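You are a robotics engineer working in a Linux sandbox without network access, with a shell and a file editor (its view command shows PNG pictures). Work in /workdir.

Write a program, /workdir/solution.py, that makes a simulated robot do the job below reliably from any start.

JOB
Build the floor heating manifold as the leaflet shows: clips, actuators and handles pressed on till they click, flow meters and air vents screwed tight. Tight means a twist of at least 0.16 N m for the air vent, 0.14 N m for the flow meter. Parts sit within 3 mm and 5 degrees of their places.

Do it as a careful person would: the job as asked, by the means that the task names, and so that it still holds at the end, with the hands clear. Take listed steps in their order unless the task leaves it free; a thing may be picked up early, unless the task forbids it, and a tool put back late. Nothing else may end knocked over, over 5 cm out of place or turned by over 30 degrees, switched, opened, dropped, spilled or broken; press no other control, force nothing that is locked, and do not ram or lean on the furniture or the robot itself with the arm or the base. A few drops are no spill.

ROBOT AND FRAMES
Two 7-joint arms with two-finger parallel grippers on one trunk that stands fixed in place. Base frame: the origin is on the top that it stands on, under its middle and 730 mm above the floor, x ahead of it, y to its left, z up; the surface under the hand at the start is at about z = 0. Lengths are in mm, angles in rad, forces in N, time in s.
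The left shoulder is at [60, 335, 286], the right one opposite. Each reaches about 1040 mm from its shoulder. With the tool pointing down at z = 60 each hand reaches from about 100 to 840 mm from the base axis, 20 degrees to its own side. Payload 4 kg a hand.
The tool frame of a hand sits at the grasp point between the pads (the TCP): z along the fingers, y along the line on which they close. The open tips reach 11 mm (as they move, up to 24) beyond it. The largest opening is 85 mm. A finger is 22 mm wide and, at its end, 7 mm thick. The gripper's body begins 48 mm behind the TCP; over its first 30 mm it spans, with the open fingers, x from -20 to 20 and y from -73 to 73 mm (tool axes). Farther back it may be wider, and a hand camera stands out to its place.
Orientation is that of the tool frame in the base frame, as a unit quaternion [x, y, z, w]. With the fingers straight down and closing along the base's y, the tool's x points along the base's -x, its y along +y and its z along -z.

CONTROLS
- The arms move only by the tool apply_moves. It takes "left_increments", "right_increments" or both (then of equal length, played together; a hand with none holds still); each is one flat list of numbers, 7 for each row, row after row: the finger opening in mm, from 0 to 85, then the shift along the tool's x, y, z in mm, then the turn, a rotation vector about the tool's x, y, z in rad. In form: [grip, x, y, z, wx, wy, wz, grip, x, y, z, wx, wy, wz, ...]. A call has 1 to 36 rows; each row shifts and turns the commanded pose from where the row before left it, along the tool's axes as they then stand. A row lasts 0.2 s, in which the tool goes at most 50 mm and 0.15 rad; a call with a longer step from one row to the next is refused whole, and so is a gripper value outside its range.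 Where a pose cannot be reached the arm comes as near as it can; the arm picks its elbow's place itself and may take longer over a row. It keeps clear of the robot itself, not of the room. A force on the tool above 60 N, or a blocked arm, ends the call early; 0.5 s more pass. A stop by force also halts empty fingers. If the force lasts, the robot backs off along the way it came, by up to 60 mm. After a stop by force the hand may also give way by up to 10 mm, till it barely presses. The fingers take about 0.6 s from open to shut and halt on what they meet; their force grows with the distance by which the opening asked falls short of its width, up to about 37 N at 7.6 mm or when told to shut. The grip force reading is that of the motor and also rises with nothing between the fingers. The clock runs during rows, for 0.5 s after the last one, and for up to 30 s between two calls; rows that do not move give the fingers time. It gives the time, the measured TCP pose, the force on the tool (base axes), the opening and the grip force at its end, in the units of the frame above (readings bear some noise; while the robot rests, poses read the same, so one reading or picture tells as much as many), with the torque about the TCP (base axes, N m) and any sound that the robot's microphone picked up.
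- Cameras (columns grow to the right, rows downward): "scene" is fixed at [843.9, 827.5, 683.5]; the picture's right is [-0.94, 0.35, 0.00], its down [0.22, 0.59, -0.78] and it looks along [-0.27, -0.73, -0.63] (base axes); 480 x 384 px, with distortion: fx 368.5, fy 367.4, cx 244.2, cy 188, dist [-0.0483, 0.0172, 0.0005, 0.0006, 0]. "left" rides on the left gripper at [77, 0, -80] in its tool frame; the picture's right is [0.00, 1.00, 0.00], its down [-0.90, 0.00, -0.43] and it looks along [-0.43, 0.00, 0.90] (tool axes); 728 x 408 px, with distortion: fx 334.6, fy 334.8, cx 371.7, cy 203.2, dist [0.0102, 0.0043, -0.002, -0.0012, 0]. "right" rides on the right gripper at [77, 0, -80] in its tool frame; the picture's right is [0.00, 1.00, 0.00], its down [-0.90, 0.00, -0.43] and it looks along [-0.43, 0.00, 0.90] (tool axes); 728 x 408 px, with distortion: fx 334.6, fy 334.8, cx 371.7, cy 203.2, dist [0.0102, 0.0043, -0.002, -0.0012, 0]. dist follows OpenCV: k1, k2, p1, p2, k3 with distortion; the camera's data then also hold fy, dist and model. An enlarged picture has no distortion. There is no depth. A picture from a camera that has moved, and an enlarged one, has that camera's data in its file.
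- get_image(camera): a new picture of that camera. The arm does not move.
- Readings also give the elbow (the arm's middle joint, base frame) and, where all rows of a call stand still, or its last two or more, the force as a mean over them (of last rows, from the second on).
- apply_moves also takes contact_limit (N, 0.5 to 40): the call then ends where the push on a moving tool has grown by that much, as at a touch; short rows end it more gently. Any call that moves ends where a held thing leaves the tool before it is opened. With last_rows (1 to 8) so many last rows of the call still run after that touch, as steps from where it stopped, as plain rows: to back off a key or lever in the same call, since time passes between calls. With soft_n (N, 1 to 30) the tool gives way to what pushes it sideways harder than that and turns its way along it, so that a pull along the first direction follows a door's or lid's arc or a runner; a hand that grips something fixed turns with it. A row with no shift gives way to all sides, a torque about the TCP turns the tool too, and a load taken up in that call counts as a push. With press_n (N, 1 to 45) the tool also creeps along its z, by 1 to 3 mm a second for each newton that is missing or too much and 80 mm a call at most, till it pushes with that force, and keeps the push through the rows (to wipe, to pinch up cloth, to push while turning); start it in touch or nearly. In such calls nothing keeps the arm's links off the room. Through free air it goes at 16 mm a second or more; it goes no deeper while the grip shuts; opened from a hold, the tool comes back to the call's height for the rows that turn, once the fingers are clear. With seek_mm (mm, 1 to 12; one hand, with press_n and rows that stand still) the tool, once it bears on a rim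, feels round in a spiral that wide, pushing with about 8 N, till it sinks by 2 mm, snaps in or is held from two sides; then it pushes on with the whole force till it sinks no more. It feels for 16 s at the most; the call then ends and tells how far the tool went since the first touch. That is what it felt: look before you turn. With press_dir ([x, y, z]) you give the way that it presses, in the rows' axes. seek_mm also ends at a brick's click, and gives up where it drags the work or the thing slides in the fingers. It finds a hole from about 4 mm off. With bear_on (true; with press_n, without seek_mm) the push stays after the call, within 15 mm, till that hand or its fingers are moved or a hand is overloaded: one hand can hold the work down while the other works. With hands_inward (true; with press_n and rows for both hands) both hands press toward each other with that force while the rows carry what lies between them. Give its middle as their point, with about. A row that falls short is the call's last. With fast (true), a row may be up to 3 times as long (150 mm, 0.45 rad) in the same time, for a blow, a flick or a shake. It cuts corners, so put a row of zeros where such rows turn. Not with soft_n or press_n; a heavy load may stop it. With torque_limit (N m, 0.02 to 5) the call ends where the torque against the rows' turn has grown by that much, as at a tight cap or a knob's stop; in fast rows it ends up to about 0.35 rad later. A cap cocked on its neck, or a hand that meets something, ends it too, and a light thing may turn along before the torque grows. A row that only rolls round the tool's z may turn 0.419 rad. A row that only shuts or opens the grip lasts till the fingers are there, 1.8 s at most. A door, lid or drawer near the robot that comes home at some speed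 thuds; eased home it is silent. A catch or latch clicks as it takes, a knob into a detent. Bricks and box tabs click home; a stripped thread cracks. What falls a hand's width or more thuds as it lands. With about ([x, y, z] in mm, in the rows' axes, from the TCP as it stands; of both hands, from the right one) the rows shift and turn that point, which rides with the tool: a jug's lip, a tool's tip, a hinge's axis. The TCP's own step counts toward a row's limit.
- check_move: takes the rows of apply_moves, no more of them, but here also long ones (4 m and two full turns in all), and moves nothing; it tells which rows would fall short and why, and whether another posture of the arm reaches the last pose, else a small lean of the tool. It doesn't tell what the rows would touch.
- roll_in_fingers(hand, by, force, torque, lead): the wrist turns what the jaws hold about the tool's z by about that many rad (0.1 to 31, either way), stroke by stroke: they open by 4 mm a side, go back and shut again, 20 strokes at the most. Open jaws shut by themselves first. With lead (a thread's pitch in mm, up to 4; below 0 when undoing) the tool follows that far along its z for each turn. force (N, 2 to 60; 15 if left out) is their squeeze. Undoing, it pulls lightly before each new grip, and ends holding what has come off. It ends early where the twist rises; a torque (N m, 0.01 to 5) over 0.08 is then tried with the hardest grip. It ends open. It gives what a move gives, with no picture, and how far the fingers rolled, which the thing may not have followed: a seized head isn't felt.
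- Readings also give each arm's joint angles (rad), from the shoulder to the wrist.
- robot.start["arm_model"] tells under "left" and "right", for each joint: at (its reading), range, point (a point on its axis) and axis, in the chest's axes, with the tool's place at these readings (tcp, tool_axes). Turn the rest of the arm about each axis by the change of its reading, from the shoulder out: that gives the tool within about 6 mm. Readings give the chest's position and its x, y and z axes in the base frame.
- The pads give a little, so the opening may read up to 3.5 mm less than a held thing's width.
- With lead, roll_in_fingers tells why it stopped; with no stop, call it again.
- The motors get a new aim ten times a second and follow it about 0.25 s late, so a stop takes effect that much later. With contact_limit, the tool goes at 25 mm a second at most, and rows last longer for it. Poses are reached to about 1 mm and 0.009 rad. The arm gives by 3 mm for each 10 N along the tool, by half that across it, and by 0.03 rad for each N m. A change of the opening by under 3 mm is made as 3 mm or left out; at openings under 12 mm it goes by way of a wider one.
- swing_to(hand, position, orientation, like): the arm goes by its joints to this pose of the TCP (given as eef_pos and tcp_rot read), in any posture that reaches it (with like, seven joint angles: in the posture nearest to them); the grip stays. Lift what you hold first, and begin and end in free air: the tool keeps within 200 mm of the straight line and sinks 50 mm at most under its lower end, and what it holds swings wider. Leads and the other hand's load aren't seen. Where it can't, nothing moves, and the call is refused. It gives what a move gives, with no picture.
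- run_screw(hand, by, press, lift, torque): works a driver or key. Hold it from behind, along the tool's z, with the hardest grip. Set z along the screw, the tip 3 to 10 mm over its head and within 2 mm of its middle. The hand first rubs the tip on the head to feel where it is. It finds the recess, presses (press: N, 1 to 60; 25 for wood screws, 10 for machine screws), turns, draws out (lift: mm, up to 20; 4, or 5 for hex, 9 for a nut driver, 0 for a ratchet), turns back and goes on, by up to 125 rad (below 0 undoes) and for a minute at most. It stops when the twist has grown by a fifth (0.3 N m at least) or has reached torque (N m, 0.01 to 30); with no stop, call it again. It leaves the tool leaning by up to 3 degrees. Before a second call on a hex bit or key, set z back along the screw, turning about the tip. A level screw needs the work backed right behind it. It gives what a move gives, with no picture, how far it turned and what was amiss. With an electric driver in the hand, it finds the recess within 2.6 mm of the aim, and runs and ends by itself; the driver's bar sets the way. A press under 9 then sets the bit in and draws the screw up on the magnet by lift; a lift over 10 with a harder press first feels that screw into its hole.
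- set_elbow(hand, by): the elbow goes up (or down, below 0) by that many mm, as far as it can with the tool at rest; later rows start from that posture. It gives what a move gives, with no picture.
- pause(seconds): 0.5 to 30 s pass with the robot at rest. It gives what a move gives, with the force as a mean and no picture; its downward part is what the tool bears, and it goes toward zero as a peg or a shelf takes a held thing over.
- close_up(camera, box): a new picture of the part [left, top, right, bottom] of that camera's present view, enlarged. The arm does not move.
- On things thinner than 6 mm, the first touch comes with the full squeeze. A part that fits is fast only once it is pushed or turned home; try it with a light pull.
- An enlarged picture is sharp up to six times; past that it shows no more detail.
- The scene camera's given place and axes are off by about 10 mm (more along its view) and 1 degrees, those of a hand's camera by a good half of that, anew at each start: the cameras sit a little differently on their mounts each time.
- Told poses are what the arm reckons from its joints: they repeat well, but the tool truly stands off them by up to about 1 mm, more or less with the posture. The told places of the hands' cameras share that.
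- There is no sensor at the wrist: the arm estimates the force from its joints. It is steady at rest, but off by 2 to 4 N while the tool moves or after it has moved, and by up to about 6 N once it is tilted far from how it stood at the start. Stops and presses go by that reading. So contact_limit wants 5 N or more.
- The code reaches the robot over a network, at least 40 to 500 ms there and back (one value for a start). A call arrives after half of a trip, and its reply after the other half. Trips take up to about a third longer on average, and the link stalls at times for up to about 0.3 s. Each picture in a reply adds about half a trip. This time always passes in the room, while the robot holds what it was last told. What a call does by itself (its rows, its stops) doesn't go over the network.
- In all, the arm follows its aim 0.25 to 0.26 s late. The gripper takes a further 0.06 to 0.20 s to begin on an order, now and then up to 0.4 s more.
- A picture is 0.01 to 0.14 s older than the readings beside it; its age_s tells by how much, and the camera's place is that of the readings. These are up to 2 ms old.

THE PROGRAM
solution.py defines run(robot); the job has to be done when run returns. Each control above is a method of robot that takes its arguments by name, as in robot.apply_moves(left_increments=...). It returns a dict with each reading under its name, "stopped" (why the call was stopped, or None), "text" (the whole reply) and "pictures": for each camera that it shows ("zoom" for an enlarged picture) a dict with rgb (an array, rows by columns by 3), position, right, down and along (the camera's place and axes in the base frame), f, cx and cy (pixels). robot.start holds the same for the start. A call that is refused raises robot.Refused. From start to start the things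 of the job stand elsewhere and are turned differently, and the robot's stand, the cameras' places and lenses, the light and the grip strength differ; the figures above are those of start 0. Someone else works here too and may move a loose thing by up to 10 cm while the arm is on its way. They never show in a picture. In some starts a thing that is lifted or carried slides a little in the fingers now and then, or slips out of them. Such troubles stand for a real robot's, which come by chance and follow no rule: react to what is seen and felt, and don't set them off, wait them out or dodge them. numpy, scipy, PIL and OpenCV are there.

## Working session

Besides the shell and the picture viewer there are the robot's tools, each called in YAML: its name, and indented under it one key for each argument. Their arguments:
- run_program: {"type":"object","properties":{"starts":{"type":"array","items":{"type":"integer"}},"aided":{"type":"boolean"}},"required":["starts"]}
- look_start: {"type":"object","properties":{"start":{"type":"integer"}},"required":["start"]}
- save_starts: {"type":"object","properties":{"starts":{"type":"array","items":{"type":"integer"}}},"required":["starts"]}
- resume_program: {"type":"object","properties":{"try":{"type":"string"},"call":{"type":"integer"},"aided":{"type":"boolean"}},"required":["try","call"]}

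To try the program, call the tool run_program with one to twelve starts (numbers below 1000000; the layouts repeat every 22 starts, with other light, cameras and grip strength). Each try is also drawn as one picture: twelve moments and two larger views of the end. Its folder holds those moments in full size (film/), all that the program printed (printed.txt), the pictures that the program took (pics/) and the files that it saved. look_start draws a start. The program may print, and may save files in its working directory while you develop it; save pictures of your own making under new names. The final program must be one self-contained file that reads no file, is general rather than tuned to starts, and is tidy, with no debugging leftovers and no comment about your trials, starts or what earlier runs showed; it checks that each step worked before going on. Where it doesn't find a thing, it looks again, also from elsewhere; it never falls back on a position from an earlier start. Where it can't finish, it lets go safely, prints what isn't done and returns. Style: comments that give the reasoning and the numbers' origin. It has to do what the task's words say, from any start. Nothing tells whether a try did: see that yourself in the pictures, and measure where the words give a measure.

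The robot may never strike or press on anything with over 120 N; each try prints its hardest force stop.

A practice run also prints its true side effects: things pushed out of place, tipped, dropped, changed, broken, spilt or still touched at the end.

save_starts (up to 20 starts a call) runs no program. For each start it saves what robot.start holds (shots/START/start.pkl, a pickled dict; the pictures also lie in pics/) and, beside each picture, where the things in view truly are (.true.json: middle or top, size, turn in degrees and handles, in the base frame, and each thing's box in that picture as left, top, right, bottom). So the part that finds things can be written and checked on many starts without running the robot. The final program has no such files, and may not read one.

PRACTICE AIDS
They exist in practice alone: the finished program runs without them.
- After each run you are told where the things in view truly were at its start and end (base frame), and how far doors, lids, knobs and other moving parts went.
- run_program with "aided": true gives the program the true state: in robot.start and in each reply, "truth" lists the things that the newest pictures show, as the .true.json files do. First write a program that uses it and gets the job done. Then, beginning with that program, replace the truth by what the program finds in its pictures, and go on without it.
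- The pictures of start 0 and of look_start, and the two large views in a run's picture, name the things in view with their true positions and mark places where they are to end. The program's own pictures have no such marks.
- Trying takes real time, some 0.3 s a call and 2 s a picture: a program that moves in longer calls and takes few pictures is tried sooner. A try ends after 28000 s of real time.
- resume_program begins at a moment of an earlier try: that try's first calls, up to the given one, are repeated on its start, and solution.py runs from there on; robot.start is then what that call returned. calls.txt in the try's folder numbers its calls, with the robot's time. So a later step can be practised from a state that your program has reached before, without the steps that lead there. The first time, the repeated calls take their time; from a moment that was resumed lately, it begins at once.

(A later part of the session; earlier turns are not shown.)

```bash
cd /workdir && sed -n 1,300p dev/60_job.py
```

```text
# ---------------------------------------------------------------------------------------------
# The job.
# ---------------------------------------------------------------------------------------------

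@dataclasses.dataclass
class Seat:
    """Where a part goes: on which bar, how far along it, and how high its underside is over the bar's top."""

    kind: Kind
    bar: str
    x: float
    height: float

    def __str__(self):
        return f'{self.kind.name} at {self.x:.0f} mm on the {BARS[self.bar].name}'


SEATS = ([Seat(CLIP, bar, x, -22.3) for bar in BAR_Y for x in (-SADDLE_X, SADDLE_X)]
         + [Seat(METER, 'red', x, 4) for x in PORTS_X]
         + [Seat(VENT, bar, VENT_X, 4) for bar in BAR_Y]
         + [Seat(ACTUATOR, 'blue', x, 4) for x in PORTS_X]
         + [Seat(HANDLES[bar], bar, SPINDLE_X, 6) for bar in BAR_Y]
         + [Seat(THERMOMETERS[bar], bar, POCKET_X, 3) for bar in BAR_Y])

# The wrist's twist reads to about 0.05 N m, so the twist asked for lies well over what counts as tight.
TIGHT = {METER: 0.14 + 0.11, VENT: 0.16 + 0.11}
LANE = -125  # the kit's y along the manifold's front, clear of the plate
ATTEMPTS = 12  # at each step


class Job:
    def __init__(self, robot):
        self.robot, self.bench = robot, None
        self.arms = [Arm(robot, 'left'), Arm(robot, 'right')]
        self.busy = list(self.arms)  # the arms that aren't parked
        self.bars_to_do, self.to_do = list(BAR_Y), list(SEATS)

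    # ----- Moving about -----

    def relief(self):
        return Relief(self.bench, self.bench.besides()) if self.bench and self.bench.bars else Unseen

    def park(self, arm):
        """Takes an arm up and out to its own side."""
        if arm in self.busy:
            yaw = np.clip(arm.sign * wrap(yaw_of(arm.aim @ DOWN) - arm.sign * 2.5) + 2.5, 0.5, 4) * arm.sign
            arm.fly(self.relief(), shift(380, 560 * arm.sign, 330) @ turn(Z, yaw) @ DOWN)
            self.busy.remove(arm)

    def use(self, arm):
        for other in self.arms:
            if other is not arm:
                self.park(other)
        self.busy = [arm]
        return arm

    def hover(self, arm, relief, T, least=45):
        """Goes to above a pose, where the hand and its load are clear of all that is near."""
        top = raised(T, max(relief.rise(T, arm.points) + 14, least))
        self.use(arm).fly(relief, top, T, by_way_of=self.detour(arm.aim @ arm.load.T, top @ arm.load.T) if arm.load else ())
        return top[2, 3] - T[2, 3]

    def detour(self, start, end):
        """Points to carry a part past.  Over the manifold it could fall out of reach, and off the mat it would roll away."""
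        bench = self.bench
        (x0, y0, z), (x1, y1, _) = bench.local([start[:3, 3], end[:3, 3]])
        ways = [[], [(x1, LANE)], [(x0, y1)], [(x1, y0)]] + [[(x, LANE), (x1, LANE)] for x in (x0, -270, 215)] + [[(x0, LANE)]]

        def risk(way):
            points = apply(bench.frame, polyline([(x, y, z) for x, y in [(x0, y0), *way, (x1, y1)]]))
            return (1 + 3 * ~bench.within(points, MAT, 30) + 6 * bench.within(points, MANIFOLD)).sum() + 6 * len(way)

        return [apply(bench.frame, (x, y, z)) for x, y in min(ways, key=risk)]

    # ----- Looking -----

    def view(self, arm, point, distance, yaw):
        relief, options = self.relief(), []
        for off in (0, -0.3, 0.3, -0.6, 0.6, -1, 1):
            options += [(cost + 2 * abs(off), T) for cost, T in viewpoints(arm, relief, point, distance, [yaw + off])]
        if not options:
            raise Stuck('a place is out of sight')
        self.use(arm).fly(relief, min(options, key=lambda option: option[0])[1])
        return arm.look()

    def views_round(self, arm, x, y, distance, quarters):
        """Pictures of a place in the kit's frame, with the hand turned outward by so many quarter turns."""
        point, ahead = apply(self.bench.frame, (x, y, MAT_TOP)), yaw_of(self.bench.frame) - np.pi / 2
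        return [self.view(arm, point, distance, ahead + arm.sign * quarter * np.pi / 2) for quarter in quarters]

    def survey(self):
        """Finds the plate, calibrates the cameras on it, and finds all the rest."""
        for arm in self.arms:
            arm.slide(raised(arm.aim, max(330 - arm.aim[2, 3], 1)))
        wide, plates = {}, []
        for arm in self.arms:
            places = ((480, 0), (480, 220 * arm.sign), (480, -180 * arm.sign), (640, 0), (330, 0))
            sightings = (find_plate(self.view(arm, np.array([x, y, 0]), 460, 0.4 * arm.sign)) for x, y in places)
            plate = plates[0] if plates else next(filter(None, sightings), None)
            if not plate:
                raise Stuck('the plate is nowhere to be seen')
            self.bench = Bench(plate)
            views = self.views_round(arm, 0, -40, 430, (0, 1, 2))
            seen = [(view, plate) for view in views if (plate := find_plate(view))]
            if len(seen) < 2:
                raise Stuck('the plate shows too badly to calibrate on')
            plate, _ = calibrate(*zip(*seen))
            wide[arm] = views + self.views_round(arm, 330 * arm.sign, -20, 430, (3, 2, 1, 0))
            fit(plate, wide[arm], (3, 2, 2, 1.5, 1, 0.8, 0.6, 0.5), LEVEL, calibrate=True)
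            plates.append(plate)
        views = sum(wide.values(), [])
        for view in views:
            view.forget()
        fit(plates[0], views, doubt=LEVEL)
        self.bench = bench = Bench(plates[0])
        bench.furniture.append(find_leaflet(views, bench))
        for arm in self.arms:
            arm.to_leaflet = inv(bench.furniture[-1].T @ turn(X, SHEET_SLOPE))
        middle = [view for arm in self.arms for view in wide[arm][:3]]
        on_rests = [(x, y, BAR_ON_RESTS - 15, 0, 0, 0) for x, y in ((-30, -230), (30, -100))]
        bench.bars = {colour: find_bar(colour, middle, bench, *on_rests) for colour in BAR_Y}
        for bar in bench.bars.values():
            bar.checked = bar.quality > GOOD
        for arm in self.arms:
            self.update(wide[arm][3:], apply(bench.frame, (400 * arm.sign, 0, 0)), 350)
        self.update(middle, bench.frame[:3, 3], 280)
        # Now that nothing is in doubt below, closer pictures settle how each camera is tilted.
        for arm in self.arms[::-1]:
            close = [self.views_round(arm, x * arm.sign, -30, 220, [quarter])[0] for x, quarter in ((110, 0.5), (-60, 2))]
            fit(Thing(PLATE, bench.plate.T), wide[arm] + close, (1.5, 1, 0.8, 0.6, 0.5), LEVEL, calibrate=True)

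    def update(self, views, centre, radius, doubted=()):
        """Brings what is known of the loose parts near a point up to date from new pictures.

        Parts that are still plainly where they were stay; the doubted ones must also beat other poses.
        """
        bench = self.bench
        near = [t for t in bench.loose if np.linalg.norm((t.middle - centre)[:2]) < radius and sum(v.sees(t.middle[None])[0] for v in views) > 1]
        for thing in near:
            refine(thing, [v for v in views if v.sees(thing.middle[None])[0]], bench.besides(thing, bench.woodwork))
        rivals = [t for t in near if t.quality < SURE or t in doubted]
        bench.loose = [t for t in bench.loose if t not in rivals]
        kinds = list(dict.fromkeys(seat.kind for seat in self.to_do))
        found = find_parts(views, bench, centre, radius, bench.besides(bench.woodwork), kinds, rivals)
        for thing in near + found:
            settle(thing, bench)
        for view in views:
            view.forget()
        # There are no more parts than seats; of more, the least sure are gone from there or never were.
        things = sorted(bench.loose + found, key=lambda t: -t.quality)
        bench.loose = [t for kind in kinds for t in [t for t in things if t.kind is kind][:1 + sum(s.kind is kind for s in self.to_do)]]

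    def views_of(self, point):
        """Close pictures of a place from three sides."""
        relief, views = self.relief(), []
        options = {arm: viewpoints(arm, relief, point, 200, np.radians(np.arange(0, 360, 30))) for arm in self.arms}
        arm = min(self.arms, key=lambda arm: sum(sorted([cost for cost, _ in options[arm]] + [9] * 16)[:16]) - 6 * (arm in self.busy))
        if not options[arm]:
            raise Stuck('a place is out of sight')
        self.use(arm).fingers(85)
        for _ in range(3):
            def cost(option):
                apart = [angle_between((option[1] @ Camera.TOLD)[:3, 2], view.pose[:3, 2]) for view in views]
                return option[0] + 0.1 * np.abs(arm.posture(option[1])[0] - arm.joints).sum() + 8 * sum(max(0.75 - a, 0) for a in apart)

            arm.fly(relief, min(options[arm], key=cost)[1])
            views.append(arm.look())
        return views

    def inspect(self, point, doubted=(), radius=110):
        views = self.views_of(point)
        self.update(views, point, radius, doubted)
        for thing in self.bench.loose:
            thing.checked = np.linalg.norm((thing.middle - point)[:2]) < 25 or thing.checked
        return views

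    def candidates(self, kind):
        """The loose parts of a kind, but for those that a close look has hardly borne out."""
        return [t for t in self.bench.loose if t.kind is kind and (t.quality > FAIR or not t.checked)]

    def search(self, kind, thorough):
        """Looks for a missing part, over the whole table."""
        places = [(x, y, 330, 230) for x in (330, -330, 0, -560) for y in (-130, 110)] if thorough else [(x, -20, 400, 350) for x in (330, -360, 0)]
        for x, y, distance, radius in places:
            point = apply(self.bench.frame, (x, y, 0))
            arm = min(self.arms, key=lambda arm: np.linalg.norm(point - arm.shoulder))
            self.use(arm).fingers(85)
            with contextlib.suppress(Stuck):
                self.update(self.views_round(arm, x, y, distance, (0, 1, 2, 3)), point, radius)
            if self.candidates(kind):
                return

    # ----- Taking and putting down -----

    def grip(self, arm, thing, grasp, slack=3.2):
        """Closes the fingers on a thing, which may be slack mm wider than thought."""
        bench, kind = self.bench, thing.kind
        thing.checked = False
        self.use(arm).fingers(grasp.opening)
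        height = self.hover(arm, self.relief(), thing.T @ grasp.tool)
        # A last look, in the posture of the grasp, takes out the arm's own error and shows if the thing was moved.
        seen = Thing(kind, thing.T)
        refine(seen, [arm.look(thing.middle, 2 * kind.shape.radius + 50)], bench.besides(thing, bench.woodwork), doubt=LEVEL)
        moved = not is_same(kind, seen.T, thing.T, 4, 0.15)
        if seen.quality < (SURE + 0.05 if moved else GOOD + 0.05):
            raise Stuck(f'the {kind.name} is not where it was')
        thing.T = seen.T
        if moved and not any(g.opening == grasp.opening for g in Planner(bench, self.arms, thing).free([grasp])):
            raise Stuck(f'the {kind.name} has moved too near to something')
        T = raised(thing.T @ grasp.tool, 0.6)  # the arm ends a descent about that much low
        if not arm.is_at(raised(T, height), 2):
            arm.slide(raised(T, height))
        if not arm.slide(T, 4, contact_limit=8) and arm.tool[2, 3] > T[2, 3] + 1.5:
            raise Stuck(f'the hand met something on its way down to the {kind.name}')
        arm.fingers(0)
        if not -3.2 < arm.opening - grasp.width < slack:
            arm.fingers(grasp.opening)
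            raise Stuck(f'the fingers missed the {kind.name}')
        # The pads centre the thing between them; the other ways it stays as far off as the tool is.
        off = (inv(arm.tool) @ thing.T @ grasp.tool)[:3, 3] * [1, 0, 1]
        arm.load, arm.grasp = Thing(kind, shift(*off) @ inv(grasp.tool)), grasp
        bench.loose = [t for t in bench.loose if t is not thing]

    def check_load(self, arm, hangs=False):
        """Looks whether the load still sits in the fingers as it was taken; if it slid, notes how it sits now.

        One picture hardly tells distance, but a load that hangs straight down can only have slid along the fingers.
        """
        load = arm.load
        view = arm.look(apply(arm.tool, load.middle), 2 * load.kind.shape.radius + 30)
        view.tool = np.eye(4)
        doubt = np.array([0.2, 0.3, 4, 0.01, 0.01, 0.01] if hangs else [3, 0.5, 3, 0.01, 0.15, 0.01])
        trials = [Thing(load.kind, shift(*down * arm.tool[2, :3] * [-1, 0, -1]) @ load.T) for down in (0, 4, 8, -5)]
        seen = max(trials, key=lambda t: refine(t, [view], doubt=doubt) - 0.01 * np.linalg.norm(t.middle - load.middle))
        if seen.quality > GOOD and not is_same(load.kind, seen.T, load.T, 1.8, 0.06):
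            load.T = seen.T

    def put_down(self, arm, T, by_touch=False):
        """Sets the load down with the tool at about T; by_touch, wherever it meets the ground."""
        goal = T @ inv(arm.grasp.tool)
        height = self.hover(arm, self.relief(), T, 25)
        self.check_load(arm)
        T = goal @ inv(arm.load.T)
        if arm.slide(raised(T, 7), 4, contact_limit=8) or by_touch:
            arm.slide(raised(T, -10 if by_touch else -1.5), 1, contact_limit=5)
        if arm.tool[2, 3] > T[2, 3] + 5 and not by_touch:
            raise Stuck(f'something is in the way of the {arm.load.kind.name}')
        thing = Thing(arm.load.kind, arm.tool @ arm.load.T)
        settle(thing, self.bench)
        thing.quality, thing.checked = SURE, thing.tilt < 0.1 and not by_touch  # what lies may roll
        self.bench.loose.append(thing)
        self.let_go(arm, max(Relief(self.bench, [thing]).rise(arm.tool, hand_points(arm.grasp.opening)) + 15, height))

    def let_go(self, arm, height):
        arm.load = None
        arm.fingers(arm.grasp.opening)
        if not arm.is_at(arm.aim, 1.2):  # what was left of a push has let the tool spring forward
            arm.aim = arm.tool
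        arm.slide(raised(arm.aim, height), 12)

    def shift_part(self, plan, thing):
        _, arm, grasp, T = plan
        self.grip(arm, thing, grasp)
        self.put_down(arm, T)

    def recover(self):
        """After a mishap: puts down what a hand still holds, lifts it clear, and looks for what it lost."""
        for arm in list(self.busy):
            if arm.load and arm.load.kind not in LOOSE:
                arm.slide(raised(arm.aim, -60), 2.5, contact_limit=8)
                self.bench.bars[arm.load.kind.colour].T = arm.tool @ arm.load.T
                self.let_go(arm, 60)
            # What was lost may lie anywhere round the fingers, so they go straight up.
            arm.slide(raised(arm.aim, np.clip(self.relief().rise(arm.aim, arm.points) + (70 if arm.lost else 15), 1, 150)), 8)
            if arm.load:
                self.put_aside(arm)
            elif arm.lost:
                lost, arm.lost = arm.lost, None
                self.look_for(lost)

    def put_aside(self, arm):
        thing = Thing(arm.load.kind, arm.tool @ arm.load.T)
        ups = np.vstack([Z, *thing.kind.sides])
        arm.grasp = dataclasses.replace(arm.grasp, tool=inv(arm.load.T), up=ups[(ups @ arm.load.T[2, :3]).argmin()])
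        planner = Planner(self.bench, self.arms, thing)
        spots = [spot for spot in planner.spots(arm, thing.middle) if np.linalg.norm((spot[1] - thing.middle)[:2]) > 50]
        T = planner.put_downs(arm, arm.grasp, spots)[0] if spots else None
        if T is None:
            raise Stuck(f'there is no free place for the {thing.kind.name}')
        self.put_down(arm, T, by_touch=True)

    def look_for(self, lost):
        """Looks below where a thing left the fingers; over its seat, it may have dropped onto that."""
        if lost.kind not in LOOSE:
            self.bench.bars[lost.kind.colour].T = lost.T
            return
        views, seat = self.inspect(lost.middle * [1, 1, 0] + 30 * Z, radius=160), self.to_do[0]
        if seat.kind is lost.kind and np.linalg.norm((lost.T - self.home(seat))[:2, 3]) < 40:
            part = self.on_seat(seat, views)
            self.bench.loose += [part] * part.checked
```

```bash
cd /workdir && sed -n 300,600p dev/60_job.py; cat dev/90_dev.py; cat dev/e2.py
```

```text
            self.bench.loose += [part] * part.checked

    def on_seat(self, seat, views):
        """The part that best fits some pictures on or just over a seat."""
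        part = max((Thing(seat.kind, raised(self.home(seat), z)) for z in (0, 5, 10, 16)), key=lambda t: refine(t, views, self.bench.fixed))
        part.checked = bool(part.quality > FAIR + 0.05)
        return part

    # ----- Getting a part ready -----

    def fetch(self, seat):
        """Gets a part for a seat into a hand, upright and held from above; gives that arm."""
        bench, kind = self.bench, seat.kind
        for _ in range(12):
            for thorough in (False, True, True):
                if not self.candidates(kind):
                    self.search(kind, thorough)
            things = self.candidates(kind) or [t for t in bench.loose if t.kind is kind]
            if not things:
                raise Hopeless(f'no {kind.name} is to be found')
            thing = min(things, key=lambda t: self.effort(t, seat)) if len(things) > 1 else things[0]
            if not thing.checked:
                self.inspect(thing.middle, [thing])
                continue
            planner = Planner(bench, self.arms, thing)
            picks = self.top_picks(planner, seat)
            if picks:
                _, arm, grasp = picks[0]
                self.grip(arm, thing, grasp)
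                return arm
            plan = self.next_move(planner, self.home(seat)[:3, 3])
            if plan:
                self.shift_part(plan, thing)
            else:
                self.make_room(thing)
        raise Stuck(f'no {kind.name} could be stood up')

    def next_move(self, planner, toward):
        """The move that stands a part up, or else one that lays it where that is easier."""
        sides = planner.thing.kind.sides
        stand = planner.move(Z, toward)
        if not len(sides) or (stand and stand[0] < 10):
            return stand
        lay = planner.move(sides, toward)
        return lay if lay and (not stand or lay[0] + 4 < stand[0]) else stand

    def take_away(self, thing):
        """Does the next thing toward getting a part out of the way; tells whether there is any."""
        plan = self.next_move(Planner(self.bench, self.arms, thing), thing.middle)
        if plan and thing.checked:
            self.shift_part(plan, thing)
        elif plan:
            self.inspect(thing.middle, [thing])
        return bool(plan)

    def make_room(self, thing):
        """Takes away the nearest neighbour that can be taken."""
        near = sorted((t for t in self.bench.loose if t is not thing), key=lambda t: np.linalg.norm(t.middle - thing.middle))
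        if not any(self.take_away(other) for other in near[:3]):
            thing.checked = False
            raise Stuck(f'there is no way to take the {thing.kind.name}')

    def clear_site(self):
        """Takes away the parts that the bars' ends would lie on or cover."""
        bench = self.bench
        self.inspect(apply(bench.frame, (SPINDLE_X, 0, 30)))
        for _ in range(12):
            sites = [((-242, 180), (y - 38, y + 38)) for y in BAR_Y.values()]
            things = [t for t in bench.loose if t.quality > FAIR and any(bench.within(apply(t.T, t.kind.shape.corners), site).any() for site in sites)]
            if not things:
                return
            if not any(self.take_away(thing) for thing in things):
                self.make_room(things[0])

    def top_picks(self, planner, seat):
        def also(arm, grasp):
            T = planner.thing.T @ grasp.tool
            turning = np.abs(arm.posture(T)[0] - arm.joints).sum()
            return self.tool_at_seat(arm, T, seat)[0] + 0.05 * turning + 0.6 * (arm not in self.busy)

        return planner.picks(top_grasps(seat.kind), also) if planner.thing.tilt < 0.45 else []

    def tool_at_seat(self, arm, taken, seat):
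        """The cost and the pose of holding a part at its seat, closing across the bar; a dial keeps its turn."""
        weight = 10 if seat.kind in THERMOMETERS.values() else 0.1
        poses = [self.home(seat) @ shift(z=seat.kind.hold[0]) @ turn(Z, a) @ DOWN for a in (0, np.pi)]
        return min(((arm.cost(raised(T, 60), T) + weight * angle_between(T[:3, 0], taken[:3, 0]), T) for T in poses), key=lambda o: o[0])

    def effort(self, thing, seat):
        """About how hard a part is to get at; one that has just been checked is preferred, a doubtful one isn't."""
        planner = Planner(self.bench, self.arms, thing)
        plan = (0,) if self.top_picks(planner, seat) else planner.move(Z, self.home(seat)[:3, 3]) or (20 + thing.tilt,)
        return plan[0] + 100 * max(SURE - thing.quality, 0) - 3 * thing.checked

    # ----- Fitting -----

    def home(self, seat):
        return self.bench.bars[seat.bar].T @ shift(seat.x, 0, seat.height)

    def take_bar(self, colour, home):
        bench = self.bench
        bar = bench.bars[colour]
        if not bar.checked:  # it was dropped or laid badly, and may lie any way near where it was last
            y = bench.local(bar.middle)[1]
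            self.use(self.busy[0]).fingers(85)
            views = self.views_round(self.busy[0], -28, y, 360, (0, 1, 2, 3))
            refine(bar, views, spreads=(8, 5, 3, 2, 1.2, 0.8, 0.5))
            found = find_bar(colour, views, bench, (-40, y - 80, 28, -2, -0.12, -0.25), (40, y + 80, 85, 2, 0.12, 0.25))
            bar = bench.bars[colour] = max(bar, found, key=lambda t: t.quality)
        options = []
        for grasp in itertools.islice(Planner(bench, self.arms, bar).free(bar_grasps(bar)), 12):
            squared = TUBE @ tip_onto(grasp.tool[:3, 2], -Z) @ inv(TUBE) @ grasp.tool
            options += [(grasp.cost + arm.cost(bar.T @ grasp.tool, raised(home @ squared, 40), home @ squared) - (arm in self.busy), arm, grasp, squared)
                        for arm in self.arms]
        cost, arm, grasp, squared = min(options, key=lambda option: option[0], default=[UNREACHABLE] * 4)
        if cost > UNREACHABLE - 2:
            raise Stuck(f'there is no way to take the {bar.kind.name}')
        self.grip(arm, bar, grasp, 13)
        arm.load.T = arm.load.T @ grasp.tool @ inv(squared)
        return arm

    def lay_bar(self, colour):
        """Lifts a bar into its saddles.  It weighs 8 N, so it goes slowly and just clear of what lies below."""
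        bench, home = self.bench, self.bench.frame @ shift(0, BAR_Y[colour], BAR_IN_SADDLES)
        arm = self.take_bar(colour, home)
        bar = bench.bars[colour]
        relief, points = Relief(bench, bench.besides(bar)), arm.points
        way = inv(arm.aim) @ home @ inv(arm.load.T)
        poses = [arm.aim @ nudge(x) for x in np.linspace(np.zeros(6), [*way[:3, 3], *rotvec(way)], 34)]
        poses = [raised(T, max(relief.rise(T, points) + 14, 0)) for T in poses]
        arm.slide(poses[0], 5)
        arm.trace(poses[1:], contact_limit=15)
        self.check_load(arm)
        T = home @ inv(arm.load.T)
        arm.slide(raised(T, max(arm.tool[2, 3] - T[2, 3], 24)), 5)  # its underside clears the saddles' cheeks from 18 mm on
        arm.slide(raised(T, -5), 2.5, contact_limit=8)
        arm.slide(raised(arm.aim, -1))
        self.let_go(arm, 100)
        bar.T = home
        refine(bar, [arm.look()], doubt=LEVEL, spreads=(5, 3, 2, 1.2, 0.8, 0.5))
        if bar.quality < GOOD or not is_same(bar.kind, bar.T, home, 1.8, 0.02):
            raise Stuck(f'the {bar.kind.name} lies off its place')

    def seat_in(self, view, seat, part):
        """A seat's pose as one picture shows it, which takes out the arm's error in that posture."""
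        bars = [Thing(BARS[seat.bar], self.bench.bars[seat.bar].T @ shift(x)) for x in (0, -2, 2)]
        doubt = np.array([1.5, 1.5, 0.2, 0.001, 0.001, 0.002])
        shares = [fit(bar, [view], (2, 1.5, 1, 0.7, 0.5, 0.5), doubt, self.bench.fitted + [part]) for bar in bars]
        return bars[np.argmax(np.add(shares, (0.05, 0, 0)))].T @ shift(seat.x, 0, seat.height)

    def mount(self, arm, seat):
        """Puts the part in a hand on its seat and makes it fast."""
        bench, kind, load, home = self.bench, seat.kind, arm.load, self.home(seat)
        load.T = load.T @ arm.grasp.tool @ inv(top_grasps(kind)[0].tool)  # the same pose, but for the part's symmetry
        arm.grasp = top_grasps(kind)[0]
        T, relief = self.tool_at_seat(arm, arm.aim, seat)[1], self.relief()
        spin = inv(home) @ T @ inv(arm.grasp.tool)
        height = self.hover(arm, relief, T, 30)
        self.check_load(arm, hangs=True)
        T = self.seat_in(arm.look(home[:3, 3], 150), seat, Thing(kind, arm.tool @ load.T)) @ spin @ inv(load.T)
        if not arm.slide(raised(T, 22), 5, contact_limit=8):  # no stud or pocket stands over 17 mm high
            raise Stuck(f'something is in the way of the {kind.name}')
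        arm.clicked = False
        arm.slide(raised(T, -2), 1.6, contact_limit=5)
        if kind in TIGHT:
            self.screw(arm, T, TIGHT[kind])
        elif kind in THERMOMETERS.values():
            arm.stay(2, press_n=5)  # it is a loose fit
            self.seek(arm, T, 5)
        else:
            self.press(arm, T)
        self.let_go(arm, height + 5)
        self.confirm(arm, seat)
        bench.fitted.append(Thing(kind, home))

    def confirm(self, arm, seat):
        """Looks whether a part has stayed on its seat; in doubt, from three more sides."""
        home = self.home(seat)
        view = arm.look(home[:3, 3], 150)
        home = self.seat_in(view, seat, Thing(seat.kind, home))
        part = Thing(seat.kind, home)
        refine(part, [view], self.bench.fixed, doubt=np.array([0.5, 0.5, 3, 0.03, 0.03, 0.1]))
        if part.quality < FAIR or not is_same(seat.kind, part.T, home, 2.5, 0.07):
            part = self.on_seat(seat, self.views_of(home[:3, 3]))
            if part.quality < GOOD or not is_same(seat.kind, part.T, home, 3, 0.09):
                self.bench.loose += [part] * part.checked
                raise Stuck(f'the {seat.kind.name} does not sit on its seat')

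    def seek(self, arm, T, gap):
        """If a part stops more than gap mm above its place: presses lightly, and then feels round for the seat."""
        def is_high(more=0):
            return arm.tool[2, 3] > T[2, 3] + gap + more

        if is_high():
            arm.stay(2, press_n=6)
            if is_high():
                arm.stay(3, press_n=9, seek_mm=3)  # a wider circle would lever the bar out of its clips
            missed = is_high(0.9)
            arm.stay(2, press_n=2)
            if missed:
                raise Stuck(f'the {arm.load.kind.name} does not find its seat')

    def press(self, arm, T):
        """Presses a part on, harder and harder, till it clicks."""
        self.seek(arm, T, 3.5)
        for force in (25, 36, 45):
            if not arm.clicked:
                arm.stay(5, press_n=force)
        if not arm.clicked:  # the force reads up to 4 N high; 3 mm more of the arm's give make 10 N
            arm.play([(0, 0, 1, 0, 0, 0)] * 3 + [np.zeros(6)] * 2)
        arm.stay(5, press_n=2)
        if not arm.clicked:
            raise Stuck(f'the {arm.load.kind.name} does not click')

    def screw(self, arm, T, torque):
        """Turns a part till the twist rises to torque.  Its thread has three turns of 1.5 mm: 18.8 rad."""
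        self.seek(arm, T, 6)
        total = 0
        for _ in range(4):
            angle, tight = arm.roll(31, torque=torque, lead=1.5)
            total += angle
            if tight and total > 16:
                return
            if total > 30:
                break
        for _ in range(2):  # it has jammed or never caught, so it comes off again
            arm.roll(-12, lead=-1.5)
        raise Stuck(f'the {arm.load.kind.name} does not go tight')

    def press_again(self, seat):
        """Presses on a fitted clip with the shut fingers."""
        arm, (_, T) = min(((arm, self.tool_at_seat(arm, arm.aim, seat)) for arm in self.arms), key=lambda o: o[1][0] - (o[0] in self.busy))
        T = raised(T, tip_of(0))
        self.use(arm).fingers(0)
        height = self.hover(arm, self.relief(), T, 20)
        arm.slide(raised(T, -2), 2.5, contact_limit=5)
        arm.stay(5, press_n=42)
        arm.slide(raised(arm.aim, height + 12), 6)

    def persist(self, what, step):
        """Does a step, with new attempts after mishaps."""
        for attempt in range(ATTEMPTS):
            try:
                if attempt:
                    self.recover()
                return step()
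            except Stuck as why:
                print(f'{what}: {why}')
        raise Hopeless(f'{what}: gave up')

    def work(self):
        if not self.bench:
            self.persist('survey', self.survey)
        if len(self.bars_to_do) == 2:
            self.persist('clearing', self.clear_site)
        for colour in list(self.bars_to_do):
            self.persist(BARS[colour].name, lambda: self.lay_bar(colour))
            self.bars_to_do.remove(colour)
        self.bench.reserved = (-280, 220), (LANE, 130)
        for seat in list(self.to_do):
            self.persist(seat, lambda: self.mount(self.fetch(seat), seat))
            self.to_do.remove(seat)
            if any(arm.popped for arm in self.arms):  # a clip was heard to let go
                for clip in (s for s in SEATS if s.kind is CLIP and s not in self.to_do):
                    self.persist(clip, lambda: self.press_again(clip))
                for arm in self.arms:
                    arm.popped = False

    def leave(self):
        """Puts down what a hand may still hold, and takes both hands away."""
        with contextlib.suppress(Stuck):
            if any(arm.load for arm in self.arms):
                self.recover()
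        for arm in self.arms:
            with contextlib.suppress(Stuck):
                self.park(arm)


def run(robot):
    job = Job(robot)
    try:
        job.work()
    except (Stuck, Hopeless) as why:
        print(why)
    job.leave()
    undone = [BARS[colour].name for colour in job.bars_to_do] + [str(seat) for seat in job.to_do]
    print('Not done: ' + '; '.join(undone) if undone else 'The manifold is built.')
# ======== development harness ========
import pickle, time, traceback
np.set_printoptions(precision=1, suppress=True, linewidth=200)
LOG = open('log.txt', 'w', buffering=1); CALLS = [0]; VIEWS = []; JOB = [None]; LAST = [85]; PICS = [0]
BEGUN = time.time(); TIMES = {}
_print = print
def log(*a): _print(*a, file=LOG)
def print(*a): log('!! #%d' % CALLS[0], *a)
KINDS = {k.name: k for k in [*LOOSE, *BARS.values(), PLATE, WOODWORK, LEAFLET, TRUNK]}
def pack(ts): return [(t.kind.name, t.T.tolist(), float(t.quality)) for t in ts]
def unpack(ts):
    out = []
    for n, T, q in ts:
        out.append(Thing(KINDS[n], np.array(T))); out[-1].quality = q
    return out
def desc(t):
    b = JOB[0].bench
    return '%s%s t%d q%.2f' % (t.kind.name, b.local(t.middle) if b else '', np.degrees(t.tilt), t.quality)
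class Spy:
    def __init__(s, r): s.r = r; s.start = r.start; s.Refused = r.Refused
    def __getattr__(s, name):
        def call(**kw):
            if time.time() - BEGUN > CAP: raise TimeUp()
            CALLS[0] += 1
            t0 = time.time()
            try: d = getattr(s.r, name)(**kw); TIMES[name] = TIMES.get(name, 0) + time.time() - t0
            except s.Refused as e:
                a = JOB[0].arms[kw.get('hand') == 'right']; CALLS[0] -= 1
                log('   REFUSED', name, e, a.joints.round(2).tolist(), np.round(kw.get('like', 0), 2).tolist(), a.tool[:3, 3], np.array(kw.get('position', 0))); raise
            TIMES['sim'] = d.get('clock', TIMES.get('sim', 0))
            side = kw.get('hand') or ('left' if 'left_increments' in kw else 'right' if 'right_increments' in kw else None)
            opts = {k: v for k, v in kw.items() if k not in ('left_increments', 'right_increments', 'hand', 'position', 'orientation', 'like')}
            shut = name == 'apply_moves' and len(kw[side + '_increments']) == 7 and kw[side + '_increments'][0] == 0 and not any(kw[side + '_increments'])
            if side and ((opts and opts != {'contact_limit': 8}) or d['stopped'] or d.get('heard') or (shut and LAST[0] != 0)):
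                b = JOB[0].bench; p = np.array(d[side + '_eef_pos'])
                extra = ' | '.join(l for l in d['text'].split('\n') if not l.startswith(('left', 'right', 'clock', 'chest', 'truth')))
                extra = 'STOP' if 'force on the tool changed' in extra and 'heard' not in extra else extra[:420]
                log('   #%d' % CALLS[0], name[:5], side[0], opts, b.local(p) if b else p, 'F', np.array(d[side + '_contact_force']), 'Mz %.2f' % d[side + '_ft_torque'][2], 'w', d[side + '_opening'], extra)
            if name == 'apply_moves': LAST[0] = kw[side + '_increments'][0]
            return d
        return call
def wrap_method(cls, name, before=None, after=None):
    f = getattr(cls, name)
    def g(*a, **k):
        if before: before(*a, **k)
        r = f(*a, **k)
        if after: after(r, *a, **k)
        return r
    setattr(cls, name, g)
def state(j):
    b = j.bench
    return dict(cams=[(a.camera.mount.tolist(), a.camera.mat.tolist()) for a in j.arms], grips=[a.grip for a in j.arms], busy=[j.arms.index(a) for a in j.busy],
                furniture=pack(b.furniture), bars={c: pack([t]) for c, t in b.bars.items()}, fitted=pack(b.fitted), loose=pack(b.loose),
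                bars_to_do=list(j.bars_to_do), to_do=[SEATS.index(s) for s in j.to_do], calls=CALLS[0],
                loads=[a.load and (pack([a.load]), (a.grasp.tool.tolist(), a.grasp.width, a.grasp.opening)) for a in j.arms])
def restore(j, S):
    for a, (m, mat), g, l in zip(j.arms, S['cams'], S['grips'], S['loads']):
        a.camera.mount, a.camera.mat, a.grip = np.array(m), np.array(mat), g
        if l: a.load = unpack(l[0])[0]; a.grasp = Grasp(np.array(l[1][0]), *l[1][1:])
    j.busy = [j.arms[i] for i in S['busy']]; f = unpack(S['furniture']); j.bench = b = Bench(f[0]); b.furniture = f; b.woodwork = f[1]
    b.bars = {c: unpack(t)[0] for c, t in S['bars'].items()}
    for t in b.bars.values(): t.checked = True
    b.fitted = unpack(S['fitted']); b.loose = unpack(S['loose'])
    j.bars_to_do = S['bars_to_do']; b.reserved = b.reserved if j.bars_to_do else ((-280, 220), (LANE, 130)); j.to_do = [SEATS[i] for i in S['to_do']]; CALLS[0] = S['calls']
    for a in j.arms: a.to_leaflet = inv(f[-1].T @ turn(X, SHEET_SLOPE))
    for a in j.arms: a.whole = View(j.robot.get_image(camera=a.side)['pictures'][a.side], a.camera, a.tool[:3, 3], a.opening)
def checkpoint(j, what):
    log('== #%d %s (cpu %.0f, pics %d, %.0f s, sim %.0f)' % (CALLS[0], what, time.process_time(), PICS[0], time.time() - BEGUN, TIMES.get('sim', 0)))
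    with open('states.txt', 'a') as f: f.write(repr(state(j)) + '\n')
def saw(v, arm, *a, **k):
    PICS[0] += 1; v.tag = CALLS[0]
    with open('views.pkl', 'ab') as f:
        pickle.dump(dict(tag=v.tag, side=arm.side, tool=v.tool, opening=float(v.opening), f=v.f, centre=v.centre, scale=v.scale, mount=arm.camera.mount, mat=arm.camera.mat,
                         png=cv2.imencode('.png', v.rgba)[1].tobytes()), f)
def record(what, views, things, **more):
    with open('fits.pkl', 'ab') as f: pickle.dump(dict(what=what, tags=[v.tag for v in views], things=pack(things), **more), f)
wrap_method(Arm, 'look', after=saw)
wrap_method(Job, 'survey', after=lambda r, j: log('survey', j.bench.frame[:3, 3], '%.1f' % np.degrees(yaw_of(j.bench.frame)), [desc(t) for t in [*j.bench.bars.values(), j.bench.furniture[-1]]], '\n  ' + '; '.join(map(desc, j.bench.loose))))
wrap_method(Job, 'lay_bar', before=lambda j, c: checkpoint(j, 'bar ' + c))
wrap_method(Job, 'fetch', before=lambda j, s: checkpoint(j, 'fetch %s' % s))
wrap_method(Job, 'mount', before=lambda j, a, s: checkpoint(j, 'mount %s' % s))
def updated(r, j, views, centre, radius, *a):
    near = [t for t in j.bench.loose if np.linalg.norm((t.middle - centre)[:2]) < radius]
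    record('update', views, near, centre=centre)
    if radius < 200: log('  #%d update' % CALLS[0], j.bench.local(centre)[:2], '; '.join(map(desc, sorted(near, key=lambda t: np.linalg.norm(t.middle - centre)))))
wrap_method(Job, 'update', after=updated)
wrap_method(Job, 'grip', before=lambda j, a, t, g, *_: log('  take', a.side[0], desc(t), 'w%d/%d c%.1f lean %d z %.1f' % (g.width, g.opening, g.cost, np.degrees(angle_between((t.T @ g.tool)[:3, 2], -Z)) * np.sign((t.T @ g.tool)[2, 0]), (t.T @ g.tool)[2, 3])))
wrap_method(Job, 'put_down', before=lambda j, a, T, **_: log('  put', j.bench.local(T[:3, 3]), 'lean %d' % (np.degrees(angle_between(T[:3, 2], -Z)) * np.sign(T[2, 0])), 'tilt %d' % np.degrees(Thing(a.load.kind, T @ a.load.T).tilt)))
_refine = refine
def refine(thing, views, others=(), **o):
    T0 = thing.T; m0 = thing.middle; q = _refine(thing, views, others, **o)
    if len(views) == 1 and 'doubt' in o:
        inhand = np.allclose(views[0].tool, np.eye(4)); K = np.eye(4) if inhand else JOB[0].bench.frame
        record('hand' if inhand else 'one', views, [thing], before=T0)
        log('   #%d %s %s q%.2f' % (CALLS[0], 'hand' if inhand else 'see', thing.kind.name, q), (thing.middle - m0) @ K[:3, :3], np.degrees(rotvec(thing.T @ inv(T0))))
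    return q
def local_seat(T, j, view, seat, part):
    record('one', [view], [Thing(BARS[seat.bar], T @ shift(-seat.x, 0, -seat.height))]); log('   #%d local bar' % CALLS[0], (T - j.home(seat))[:3, 3] @ j.bench.frame[:3, :3])
wrap_method(Job, 'seat_in', after=local_seat)
wrap_method(Arm, 'swing', before=lambda a, route: log('   swing', a.side[0], *route))
wrap_method(Arm, 'low_way', after=lambda r, a, relief, T, goal, via: log('   low_way', *([len(r[1]), 'top %.0f' % max(apply(W, a.load.middle)[2] for W in r[1])] if r else ['NONE', a.joints, goal]), [JOB[0].bench.local(p)[:2].round().tolist() for p in via]))
wrap_method(Job, 'seek', before=lambda j, a, T, gap: log('   high %.1f' % (a.tool[2, 3] - T[2, 3])))
wrap_method(Job, 'on_seat', after=lambda r, j, s, views: (log('   on_seat', desc(r)), record('update', views, [r])))
_find_bar = find_bar
def find_bar(colour, views, *a):
    t = _find_bar(colour, views, *a); record('update', views, [t])
    log('   #%d find_bar' % CALLS[0], desc(t), np.degrees(Rotation.from_matrix((inv(JOB[0].bench.frame) @ t.T)[:3, :3]).as_euler('xyz'))); return t
def run(robot):
    j = JOB[0] = Job(Spy(robot))
    try:
        if RESUME: restore(j, RESUME)
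        EXTRA(j)
    except Exception:
        log(''.join(l for l in traceback.format_exc().splitlines(True) if l.startswith('  File') or not l.startswith(' '))[-900:])
    import resource; log('== end #%d cpu %.0f pics %d' % (CALLS[0], time.process_time(), PICS[0]), {k: int(v) for k, v in TIMES.items()}, resource.getrusage(0).ru_maxrss // 1000, 'MB')
CAP = 150 * 60
class TimeUp(Exception): pass
def EXTRA(j):
    try: j.work()
    except (Stuck, Hopeless) as e: print('GAVE UP', e)
    j.leave(); log('LEFT', [str(s) for s in j.to_do])
RESUME = None
import os, re
START = int(re.findall(r'start(\d+)', os.getcwd())[-1]) if re.findall(r'start(\d+)', os.getcwd()) else int.from_bytes(os.urandom(1), 'big')
_trace = Arm.trace; DROPS = []
def trace(self, poses, **o):
    if o and self.load and self.load.kind not in DROPS:
        DROPS.append(self.load.kind); k = (2 + 3 * (START % 10) + 13 * (len(DROPS) - 1)) % 30 + 1
        _trace(self, poses[:k], **o)
        log('   DROP at', k, JOB[0].bench.local(self.tool[:3, 3]))
        load, self.load = self.load, None
        steps = [inv(A) @ B for A, B in zip([self.aim] + poses[k:], poses[k:k + 2])]
        self.grip = 34 if START % 2 else 60; self.play([np.zeros(6)] * 2); self.grip = 0; self.load = load
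        return _trace(self, poses[k:], **o)
    return _trace(self, poses, **o)
Arm.trace = trace
def EXTRA(j):
    log(os.getcwd()); j.to_do = list(SEATS)
    j.survey(); j.persist('clearing', j.clear_site)
    for colour in list(j.bars_to_do):
        try: j.persist(BARS[colour].name, lambda: j.lay_bar(colour)); j.bars_to_do.remove(colour)
        except Stuck as e: print('GAVE UP', e); j.recover(); break
    j.leave()
ATTEMPTS = 4
```

```bash
cd /workdir && cat t17.sh dev/t17.py dev/t18.py dev/v0.py build.py; cat ctx.sh
```

```text
(OMP_NUM_THREADS=1 python3 dev/t17.py 024_start1{0,1,2,3,4} > v/a.txt 2>&1 &  OMP_NUM_THREADS=1 python3 dev/t17.py 024_start1{5,6,7,8,9} > v/b.txt 2>&1; wait); cat v/a.txt v/b.txt | cut -c1-220
# kinematic dry run of the whole job on a recorded survey
exec(open('dev/v0.py').read())
START=pickle.load(open(sorted(glob.glob('shots/*/start.pkl'))[0],'rb'))
class Fake:
    Refused=ValueError
    def __init__(s): s.start=START; s.rows=0; s.loaded=[]; s.swings=0
    def reply(s,a,T,w=None):
        q,c=a.postures(T); q=q[(np.abs(q-a.joints).sum(1)+c.clip(0,3)).argmin()]
        return {a.side+'_'+k:v for k,v in dict(eef_pos=T[:3,3],tcp_rot=Rotation.from_matrix(T[:3,:3]).as_quat(),contact_force=[0,0,0],ft_torque=[0,0,0],opening=w).items()}|{a.side+'_joint angles':q,'stopped':None,'heard':'snap','fingers rolled':18}
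    def apply_moves(s,**k):
        a=s.job.arms['right_increments' in k]; rows=np.reshape(k[a.side+'_increments'],(-1,7)); T=a.tool
        for r in rows:
            assert np.linalg.norm(r[1:4])<50 and np.linalg.norm(r[4:])<0.15, r
            T=T@nudge(r[1:]); s.rows+=1
            a.joints=s.reply(a,T)[a.side+'_joint angles']
            if a.load: s.loaded.append([*s.job.bench.local(apply(T,a.load.middle)),a.postures(T)[1].min()])
        return s.reply(a,T,rows[-1,0] or s.width)
    def swing_to(s,hand,position,orientation,like):
        a=s.job.arms[hand=='right']; a.joints=np.array(like); s.swings+=bool(a.load); return s.reply(a,pose(position,Rotation.from_quat(orientation).as_matrix()),a.opening)
    def roll_in_fingers(s,hand,**k):
        a=s.job.arms[hand=='right']; return s.reply(a,a.tool,a.opening)|{'stopped':'torque'}
import types; Arm.look=lambda a,*x: types.SimpleNamespace(pose=a.tool@Camera.TOLD)
def refine(t,*a,**k): t.quality=0.7; return 0.7
Job.check_load=lambda *a,**k: None; Job.confirm=lambda *a: None; Job.seat_in=lambda j,v,s,p: j.home(s); Job.update=lambda *a: None
def search(*a): raise Hopeless('missing')
Job.search=search
_grip=Job.grip
def grip(j,a,t,g,*x): j.robot.width=g.width; return _grip(j,a,t,g,*x)
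Job.grip=grip
_low=Arm.low_way; LOW=[]
def low(a,*x):
    r=_low(a,*x); LOW.append(r is not None); return r
Arm.low_way=low
for name in sys.argv[1:]:
    r=Run(name); b=r.bench(0); f=Fake(); j=f.job=Job(f); j.bench=b; t0=time.time(); LOW.clear()
    for t in b.bars.values(): t.checked=True
    for a in j.arms: a.to_leaflet=inv(b.furniture[-1].T@turn(X,SHEET_SLOPE))
    try: j.work()
    except Hopeless as e: print(e,j.to_do[0])
    L=np.array(f.loaded); P=apply(b.frame,L[:,:3])
    print(name,'rows',f.rows,'loaded',len(L),'z pct',np.percentile(L[:,2],[25,50,75,95,100]).round(),'over manifold',b.within(P,MANIFOLD).sum(),'off mat',(~b.within(P,MAT,20)).sum(),'low ok',sum(LOW),len(LOW),'swings',f.swings,'awk %.1f'%L[:,3].max(),'%.0fs'%(time.time()-t0),flush=True)
    np.save('v/path_%s.npy'%name,L)
src=open('dev/t17.py').read().replace("for name in sys.argv[1:]:","""def low(a,relief,T,goal,via):
    r=_low(a,relief,T,goal,via); LOW.append(r is not None)
    if r is None: print('  NONE',a.side,a.load.kind.name,j.bench.local(a.aim[:3,3]).round(),j.bench.local(T[:3,3]).round(),a.joints.round(1),goal.round(1),'%.1f %.1f'%(a.cost(a.aim),a.cost(T)),len(via),WHY)
    return r
Arm.low_way=low
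for name in sys.argv[1:]:""")
src=src.replace("exec(open('dev/v0.py').read())","exec(open('dev/v0.py').read().replace('open(f).read(),f',\"open(f).read().replace('                return None\\\\n            joints = options','                globals().update(WHY=(options[best].round(1),awkward[best].round(1),joints.round(1)));return None\\\\n            joints = options'),f\"))")
exec(src)
# offline access to a run's views and fits
import sys,pickle,time,glob,ast; sys.path.insert(0,'.')
for f in sorted(glob.glob('dev/[0-8][0-9]_*.py')): exec(compile(open(f).read(),f,'exec'))
from tool_mont import mont
np.set_printoptions(precision=2,suppress=True,linewidth=170)
KINDS = {k.name: k for k in [*LOOSE, *BARS.values(), PLATE, WOODWORK, LEAFLET, TRUNK]}
def unpack(ts):
    out = []
    for n, T, q in ts:
        out.append(Thing(KINDS[n], np.array(T))); out[-1].quality = q
    return out
def many(f):
    out=[]
    with open(f,'rb') as h:
        while True:
            try: out.append(pickle.load(h))
            except EOFError: return out
class Run:
    def __init__(s,name):
        s.d='runs/'+name; s.raw={v['tag']:v for v in many(s.d+'/views.pkl')}; s.fits=many(s.d+'/fits.pkl')
        try: s.states=[ast.literal_eval(l.replace('np.float64','').replace('np.int64','')) for l in open(s.d+'/states.txt')]
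        except FileNotFoundError: s.states=[]
    def bench(s,tag=0):
        S=([x for x in s.states if x['calls']<=tag] or s.states[:1])[-1]; f=unpack(S['furniture']); b=Bench(f[0]); b.furniture=f; b.woodwork=f[1]
        b.bars={c:unpack(t)[0] for c,t in S['bars'].items()}; b.fitted=unpack(S['fitted']); b.loose=unpack(S['loose']); b.S=S; return b
    def view(s,tag,final=True):
        r=s.raw[tag]; v=View.__new__(View); c=Camera(); c.mount,c.mat=r['mount'],r['mat']
        if final and s.states: c.mount,c.mat=map(np.array,s.bench(tag).S['cams'][r['side']=='right'])
        v.tool,v.camera,v.opening,v.f,v.centre,v.scale=r['tool'],c,r['opening'],r['f'],r['centre'],r['scale']
        v.rgba=cv2.imdecode(np.frombuffer(r['png'],'u1'),-1); v.tag=tag; return v
    def fit(s,tag):
        f=[f for f in s.fits if tag in f['tags']][-1]; vs=[s.view(t) for t in f['tags']]
        if f['what']=='hand':
            for v in vs: v.tool=np.eye(4)
        return vs,unpack(f['things']),f
def outl(t,view,sp):
    sh=t.kind.shape
    if None in sh.colours and t.kind in (WOODWORK,LEAFLET): sh=Shape([('red',c) for _,c in sh.solids])
    o=outline(sh,inv(view.pose)@t.T,sp)
    return [] if o is None else view.project(apply(t.T,o[0])).clip(-999,2000)
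def draw(view,things,sp=3,col=(0,255,0),k=1):
    im=cv2.resize(view.rgba[:,:,2::-1],None,fx=k,fy=k,interpolation=cv2.INTER_CUBIC); im=(255*(im/255.)**0.8).astype('u1')
    for t in things:
        for p in outl(t,view,sp): cv2.circle(im,tuple(np.round(((p+.5)*k-.5)*16).astype(int)),12,col,-1,cv2.LINE_AA,4)
    return im
def crop(view,P,things=(),size=90,out=240):
    c=view.project(np.array(P,float)); h=size/2*view.f/np.linalg.norm(view.pose[:3,3]-P); sc=out/(2*h)
    M=np.array([[sc,0,out/2-sc*c[0]],[0,sc,out/2-sc*c[1]]])
    im=cv2.warpAffine(np.ascontiguousarray(view.rgba[:,:,2::-1]),M,(out,out),flags=cv2.INTER_CUBIC); im=(255*(im/255.)**0.7).astype('u1')
    for t in things:
        for p in outl(t,view,size/45): cv2.circle(im,tuple(np.round((M@[*p,1])*16).astype(int)),12,(0,255,0),-1,cv2.LINE_AA,4)
    return im
def desc(t,b): return '%s%s t%d q%.2f' % (t.kind.name, b.local(t.middle).round(1), np.degrees(t.tilt), t.quality)
"""build.py [final] | [RUN CALL] [extra.py]"""
import sys,glob,ast
a=sys.argv[1:]
parts=[open(f).read().strip('\n') for f in sorted(glob.glob('dev/[0-8][0-9]_*.py'))]
s=parts[0]+'\n\n'+'\n\n\n'.join(parts[1:])+'\n'
if a[:1]!=['final']:
    s+='\n\n'+open('dev/90_dev.py').read()
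    for x in a:
        if x.endswith('.py'): s+=open(x).read()
    if a and not a[0].endswith('.py'):
        S=[l for l in open(f'runs/{a[0]}/states.txt') if f"'calls': {a[1]}," in l][-1]
        s+='RESUME = '+S
open('solution.py','w').write(s); compile(s,'s','exec'); print(len(s.split('\n')),'lines')
# ctx.sh RUN CALL BEFORE AFTER
grep -v " swing " runs/$1/log.txt | grep -m1 -B${3:-5} -A${4:-3} "^!! #$2 " | cut -c1-${5:-210}
```

```bash
cd /workdir && grep -h "^!!\|^LEFT" runs/024_start*/log.txt | cut -c1-150; for s in 10 11 12 13 14 15 16 17 18 19; do tail -1 runs/024_start$s/log.txt | cut -c1-220; done; ls runs/024_start10
```

```text
LEFT []
!! #453 air vent at 145 mm on the flow bar: the air vent is not where it was
LEFT []
LEFT []
!! #516 air vent at 145 mm on the flow bar: the air vent does not find its seat
!! #611 actuator at 75 mm on the return bar: the actuator is not where it was
LEFT []
!! #208 clip at -110 mm on the return bar: the clip does not click
LEFT []
LEFT []
!! #238 clip at 110 mm on the return bar: the clip slipped out of the fingers
!! #391 flow meter at 25 mm on the flow bar: the flow meter slipped out of the fingers
!! #644 actuator at 25 mm on the return bar: the actuator slipped out of the fingers
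!! #747 actuator at -75 mm on the return bar: the actuator slipped out of the fingers
LEFT []
!! #259 clip at 110 mm on the return bar: the clip has shifted in the fingers
!! #260 clip at 110 mm on the return bar: the clip slipped out of the fingers
!! #504 air vent at 145 mm on the return bar: there is no free way
LEFT []
!! #195 clip at 110 mm on the flow bar: the clip has shifted in the fingers
!! #196 clip at 110 mm on the flow bar: the clip slipped out of the fingers
!! #545 air vent at 145 mm on the return bar: the air vent slipped out of the fingers
!! #698 actuator at -25 mm on the return bar: the actuator has shifted in the fingers
!! #699 actuator at -25 mm on the return bar: the actuator slipped out of the fingers
!! #719 actuator at -25 mm on the return bar: the actuator slipped out of the fingers
!! #746 actuator at -25 mm on the return bar: the actuator slipped out of the fingers
!! #761 actuator at -25 mm on the return bar: the actuator has shifted in the fingers
!! #762 actuator at -25 mm on the return bar: the actuator slipped out of the fingers
LEFT []
!! #263 flow meter at 75 mm on the flow bar: the flow meter slipped out of the fingers
!! #500 air vent at 145 mm on the flow bar: the air vent slipped out of the fingers
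!! #572 air vent at 145 mm on the return bar: the air vent slipped out of the fingers
!! #680 air vent at 145 mm on the return bar: no air vent is to be found
!! #780 air vent at 145 mm on the return bar: no air vent is to be found
!! #880 air vent at 145 mm on the return bar: no air vent is to be found
!! #980 air vent at 145 mm on the return bar: no air vent is to be found
!! #1080 air vent at 145 mm on the return bar: no air vent is to be found
!! #1180 air vent at 145 mm on the return bar: no air vent is to be found
!! #1180 GAVE UP air vent at 145 mm on the return bar: gave up
LEFT ['air vent at 145 mm on the return bar', 'actuator at 75 mm on the return bar', 'actuator at 25 mm on the return bar', 'actuator at -25 mm on the
== end #774 cpu 173 pics 192 {'apply_moves': 2589, 'sim': 2304, 'get_image': 106, 'close_up': 152, 'swing_to': 23, 'roll_in_fingers': 1554} 383 MB
== end #829 cpu 186 pics 203 {'apply_moves': 2726, 'sim': 2489, 'get_image': 109, 'close_up': 157, 'swing_to': 24, 'roll_in_fingers': 1601} 388 MB
== end #813 cpu 162 pics 197 {'apply_moves': 2634, 'sim': 2362, 'get_image': 92, 'close_up': 129, 'roll_in_fingers': 1583, 'swing_to': 34} 391 MB
== end #918 cpu 199 pics 228 {'apply_moves': 3148, 'sim': 2771, 'get_image': 135, 'close_up': 191, 'swing_to': 38, 'roll_in_fingers': 1498} 391 MB
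== end #885 cpu 182 pics 211 {'apply_moves': 2712, 'sim': 2350, 'get_image': 84, 'close_up': 108, 'swing_to': 19, 'roll_in_fingers': 1552} 391 MB
== end #858 cpu 180 pics 206 {'apply_moves': 2580, 'sim': 2217, 'get_image': 83, 'close_up': 121, 'roll_in_fingers': 1409, 'swing_to': 17} 384 MB
== end #915 cpu 192 pics 223 {'apply_moves': 2929, 'sim': 2557, 'get_image': 118, 'close_up': 147, 'swing_to': 33, 'roll_in_fingers': 1428} 379 MB
== end #828 cpu 172 pics 204 {'apply_moves': 2620, 'sim': 2262, 'get_image': 83, 'close_up': 105, 'roll_in_fingers': 1507} 384 MB
== end #964 cpu 208 pics 241 {'apply_moves': 3107, 'sim': 2724, 'get_image': 126, 'close_up': 147, 'roll_in_fingers': 1579} 382 MB
== end #1181 cpu 384 pics 414 {'apply_moves': 3342, 'sim': 3245, 'get_image': 315, 'close_up': 69, 'swing_to': 27, 'roll_in_fingers': 1259} 387 MB
calls.txt
film
film.png
fits.pkl
log.txt
pics
printed.txt
solution.py
states.txt
views.pkl
```

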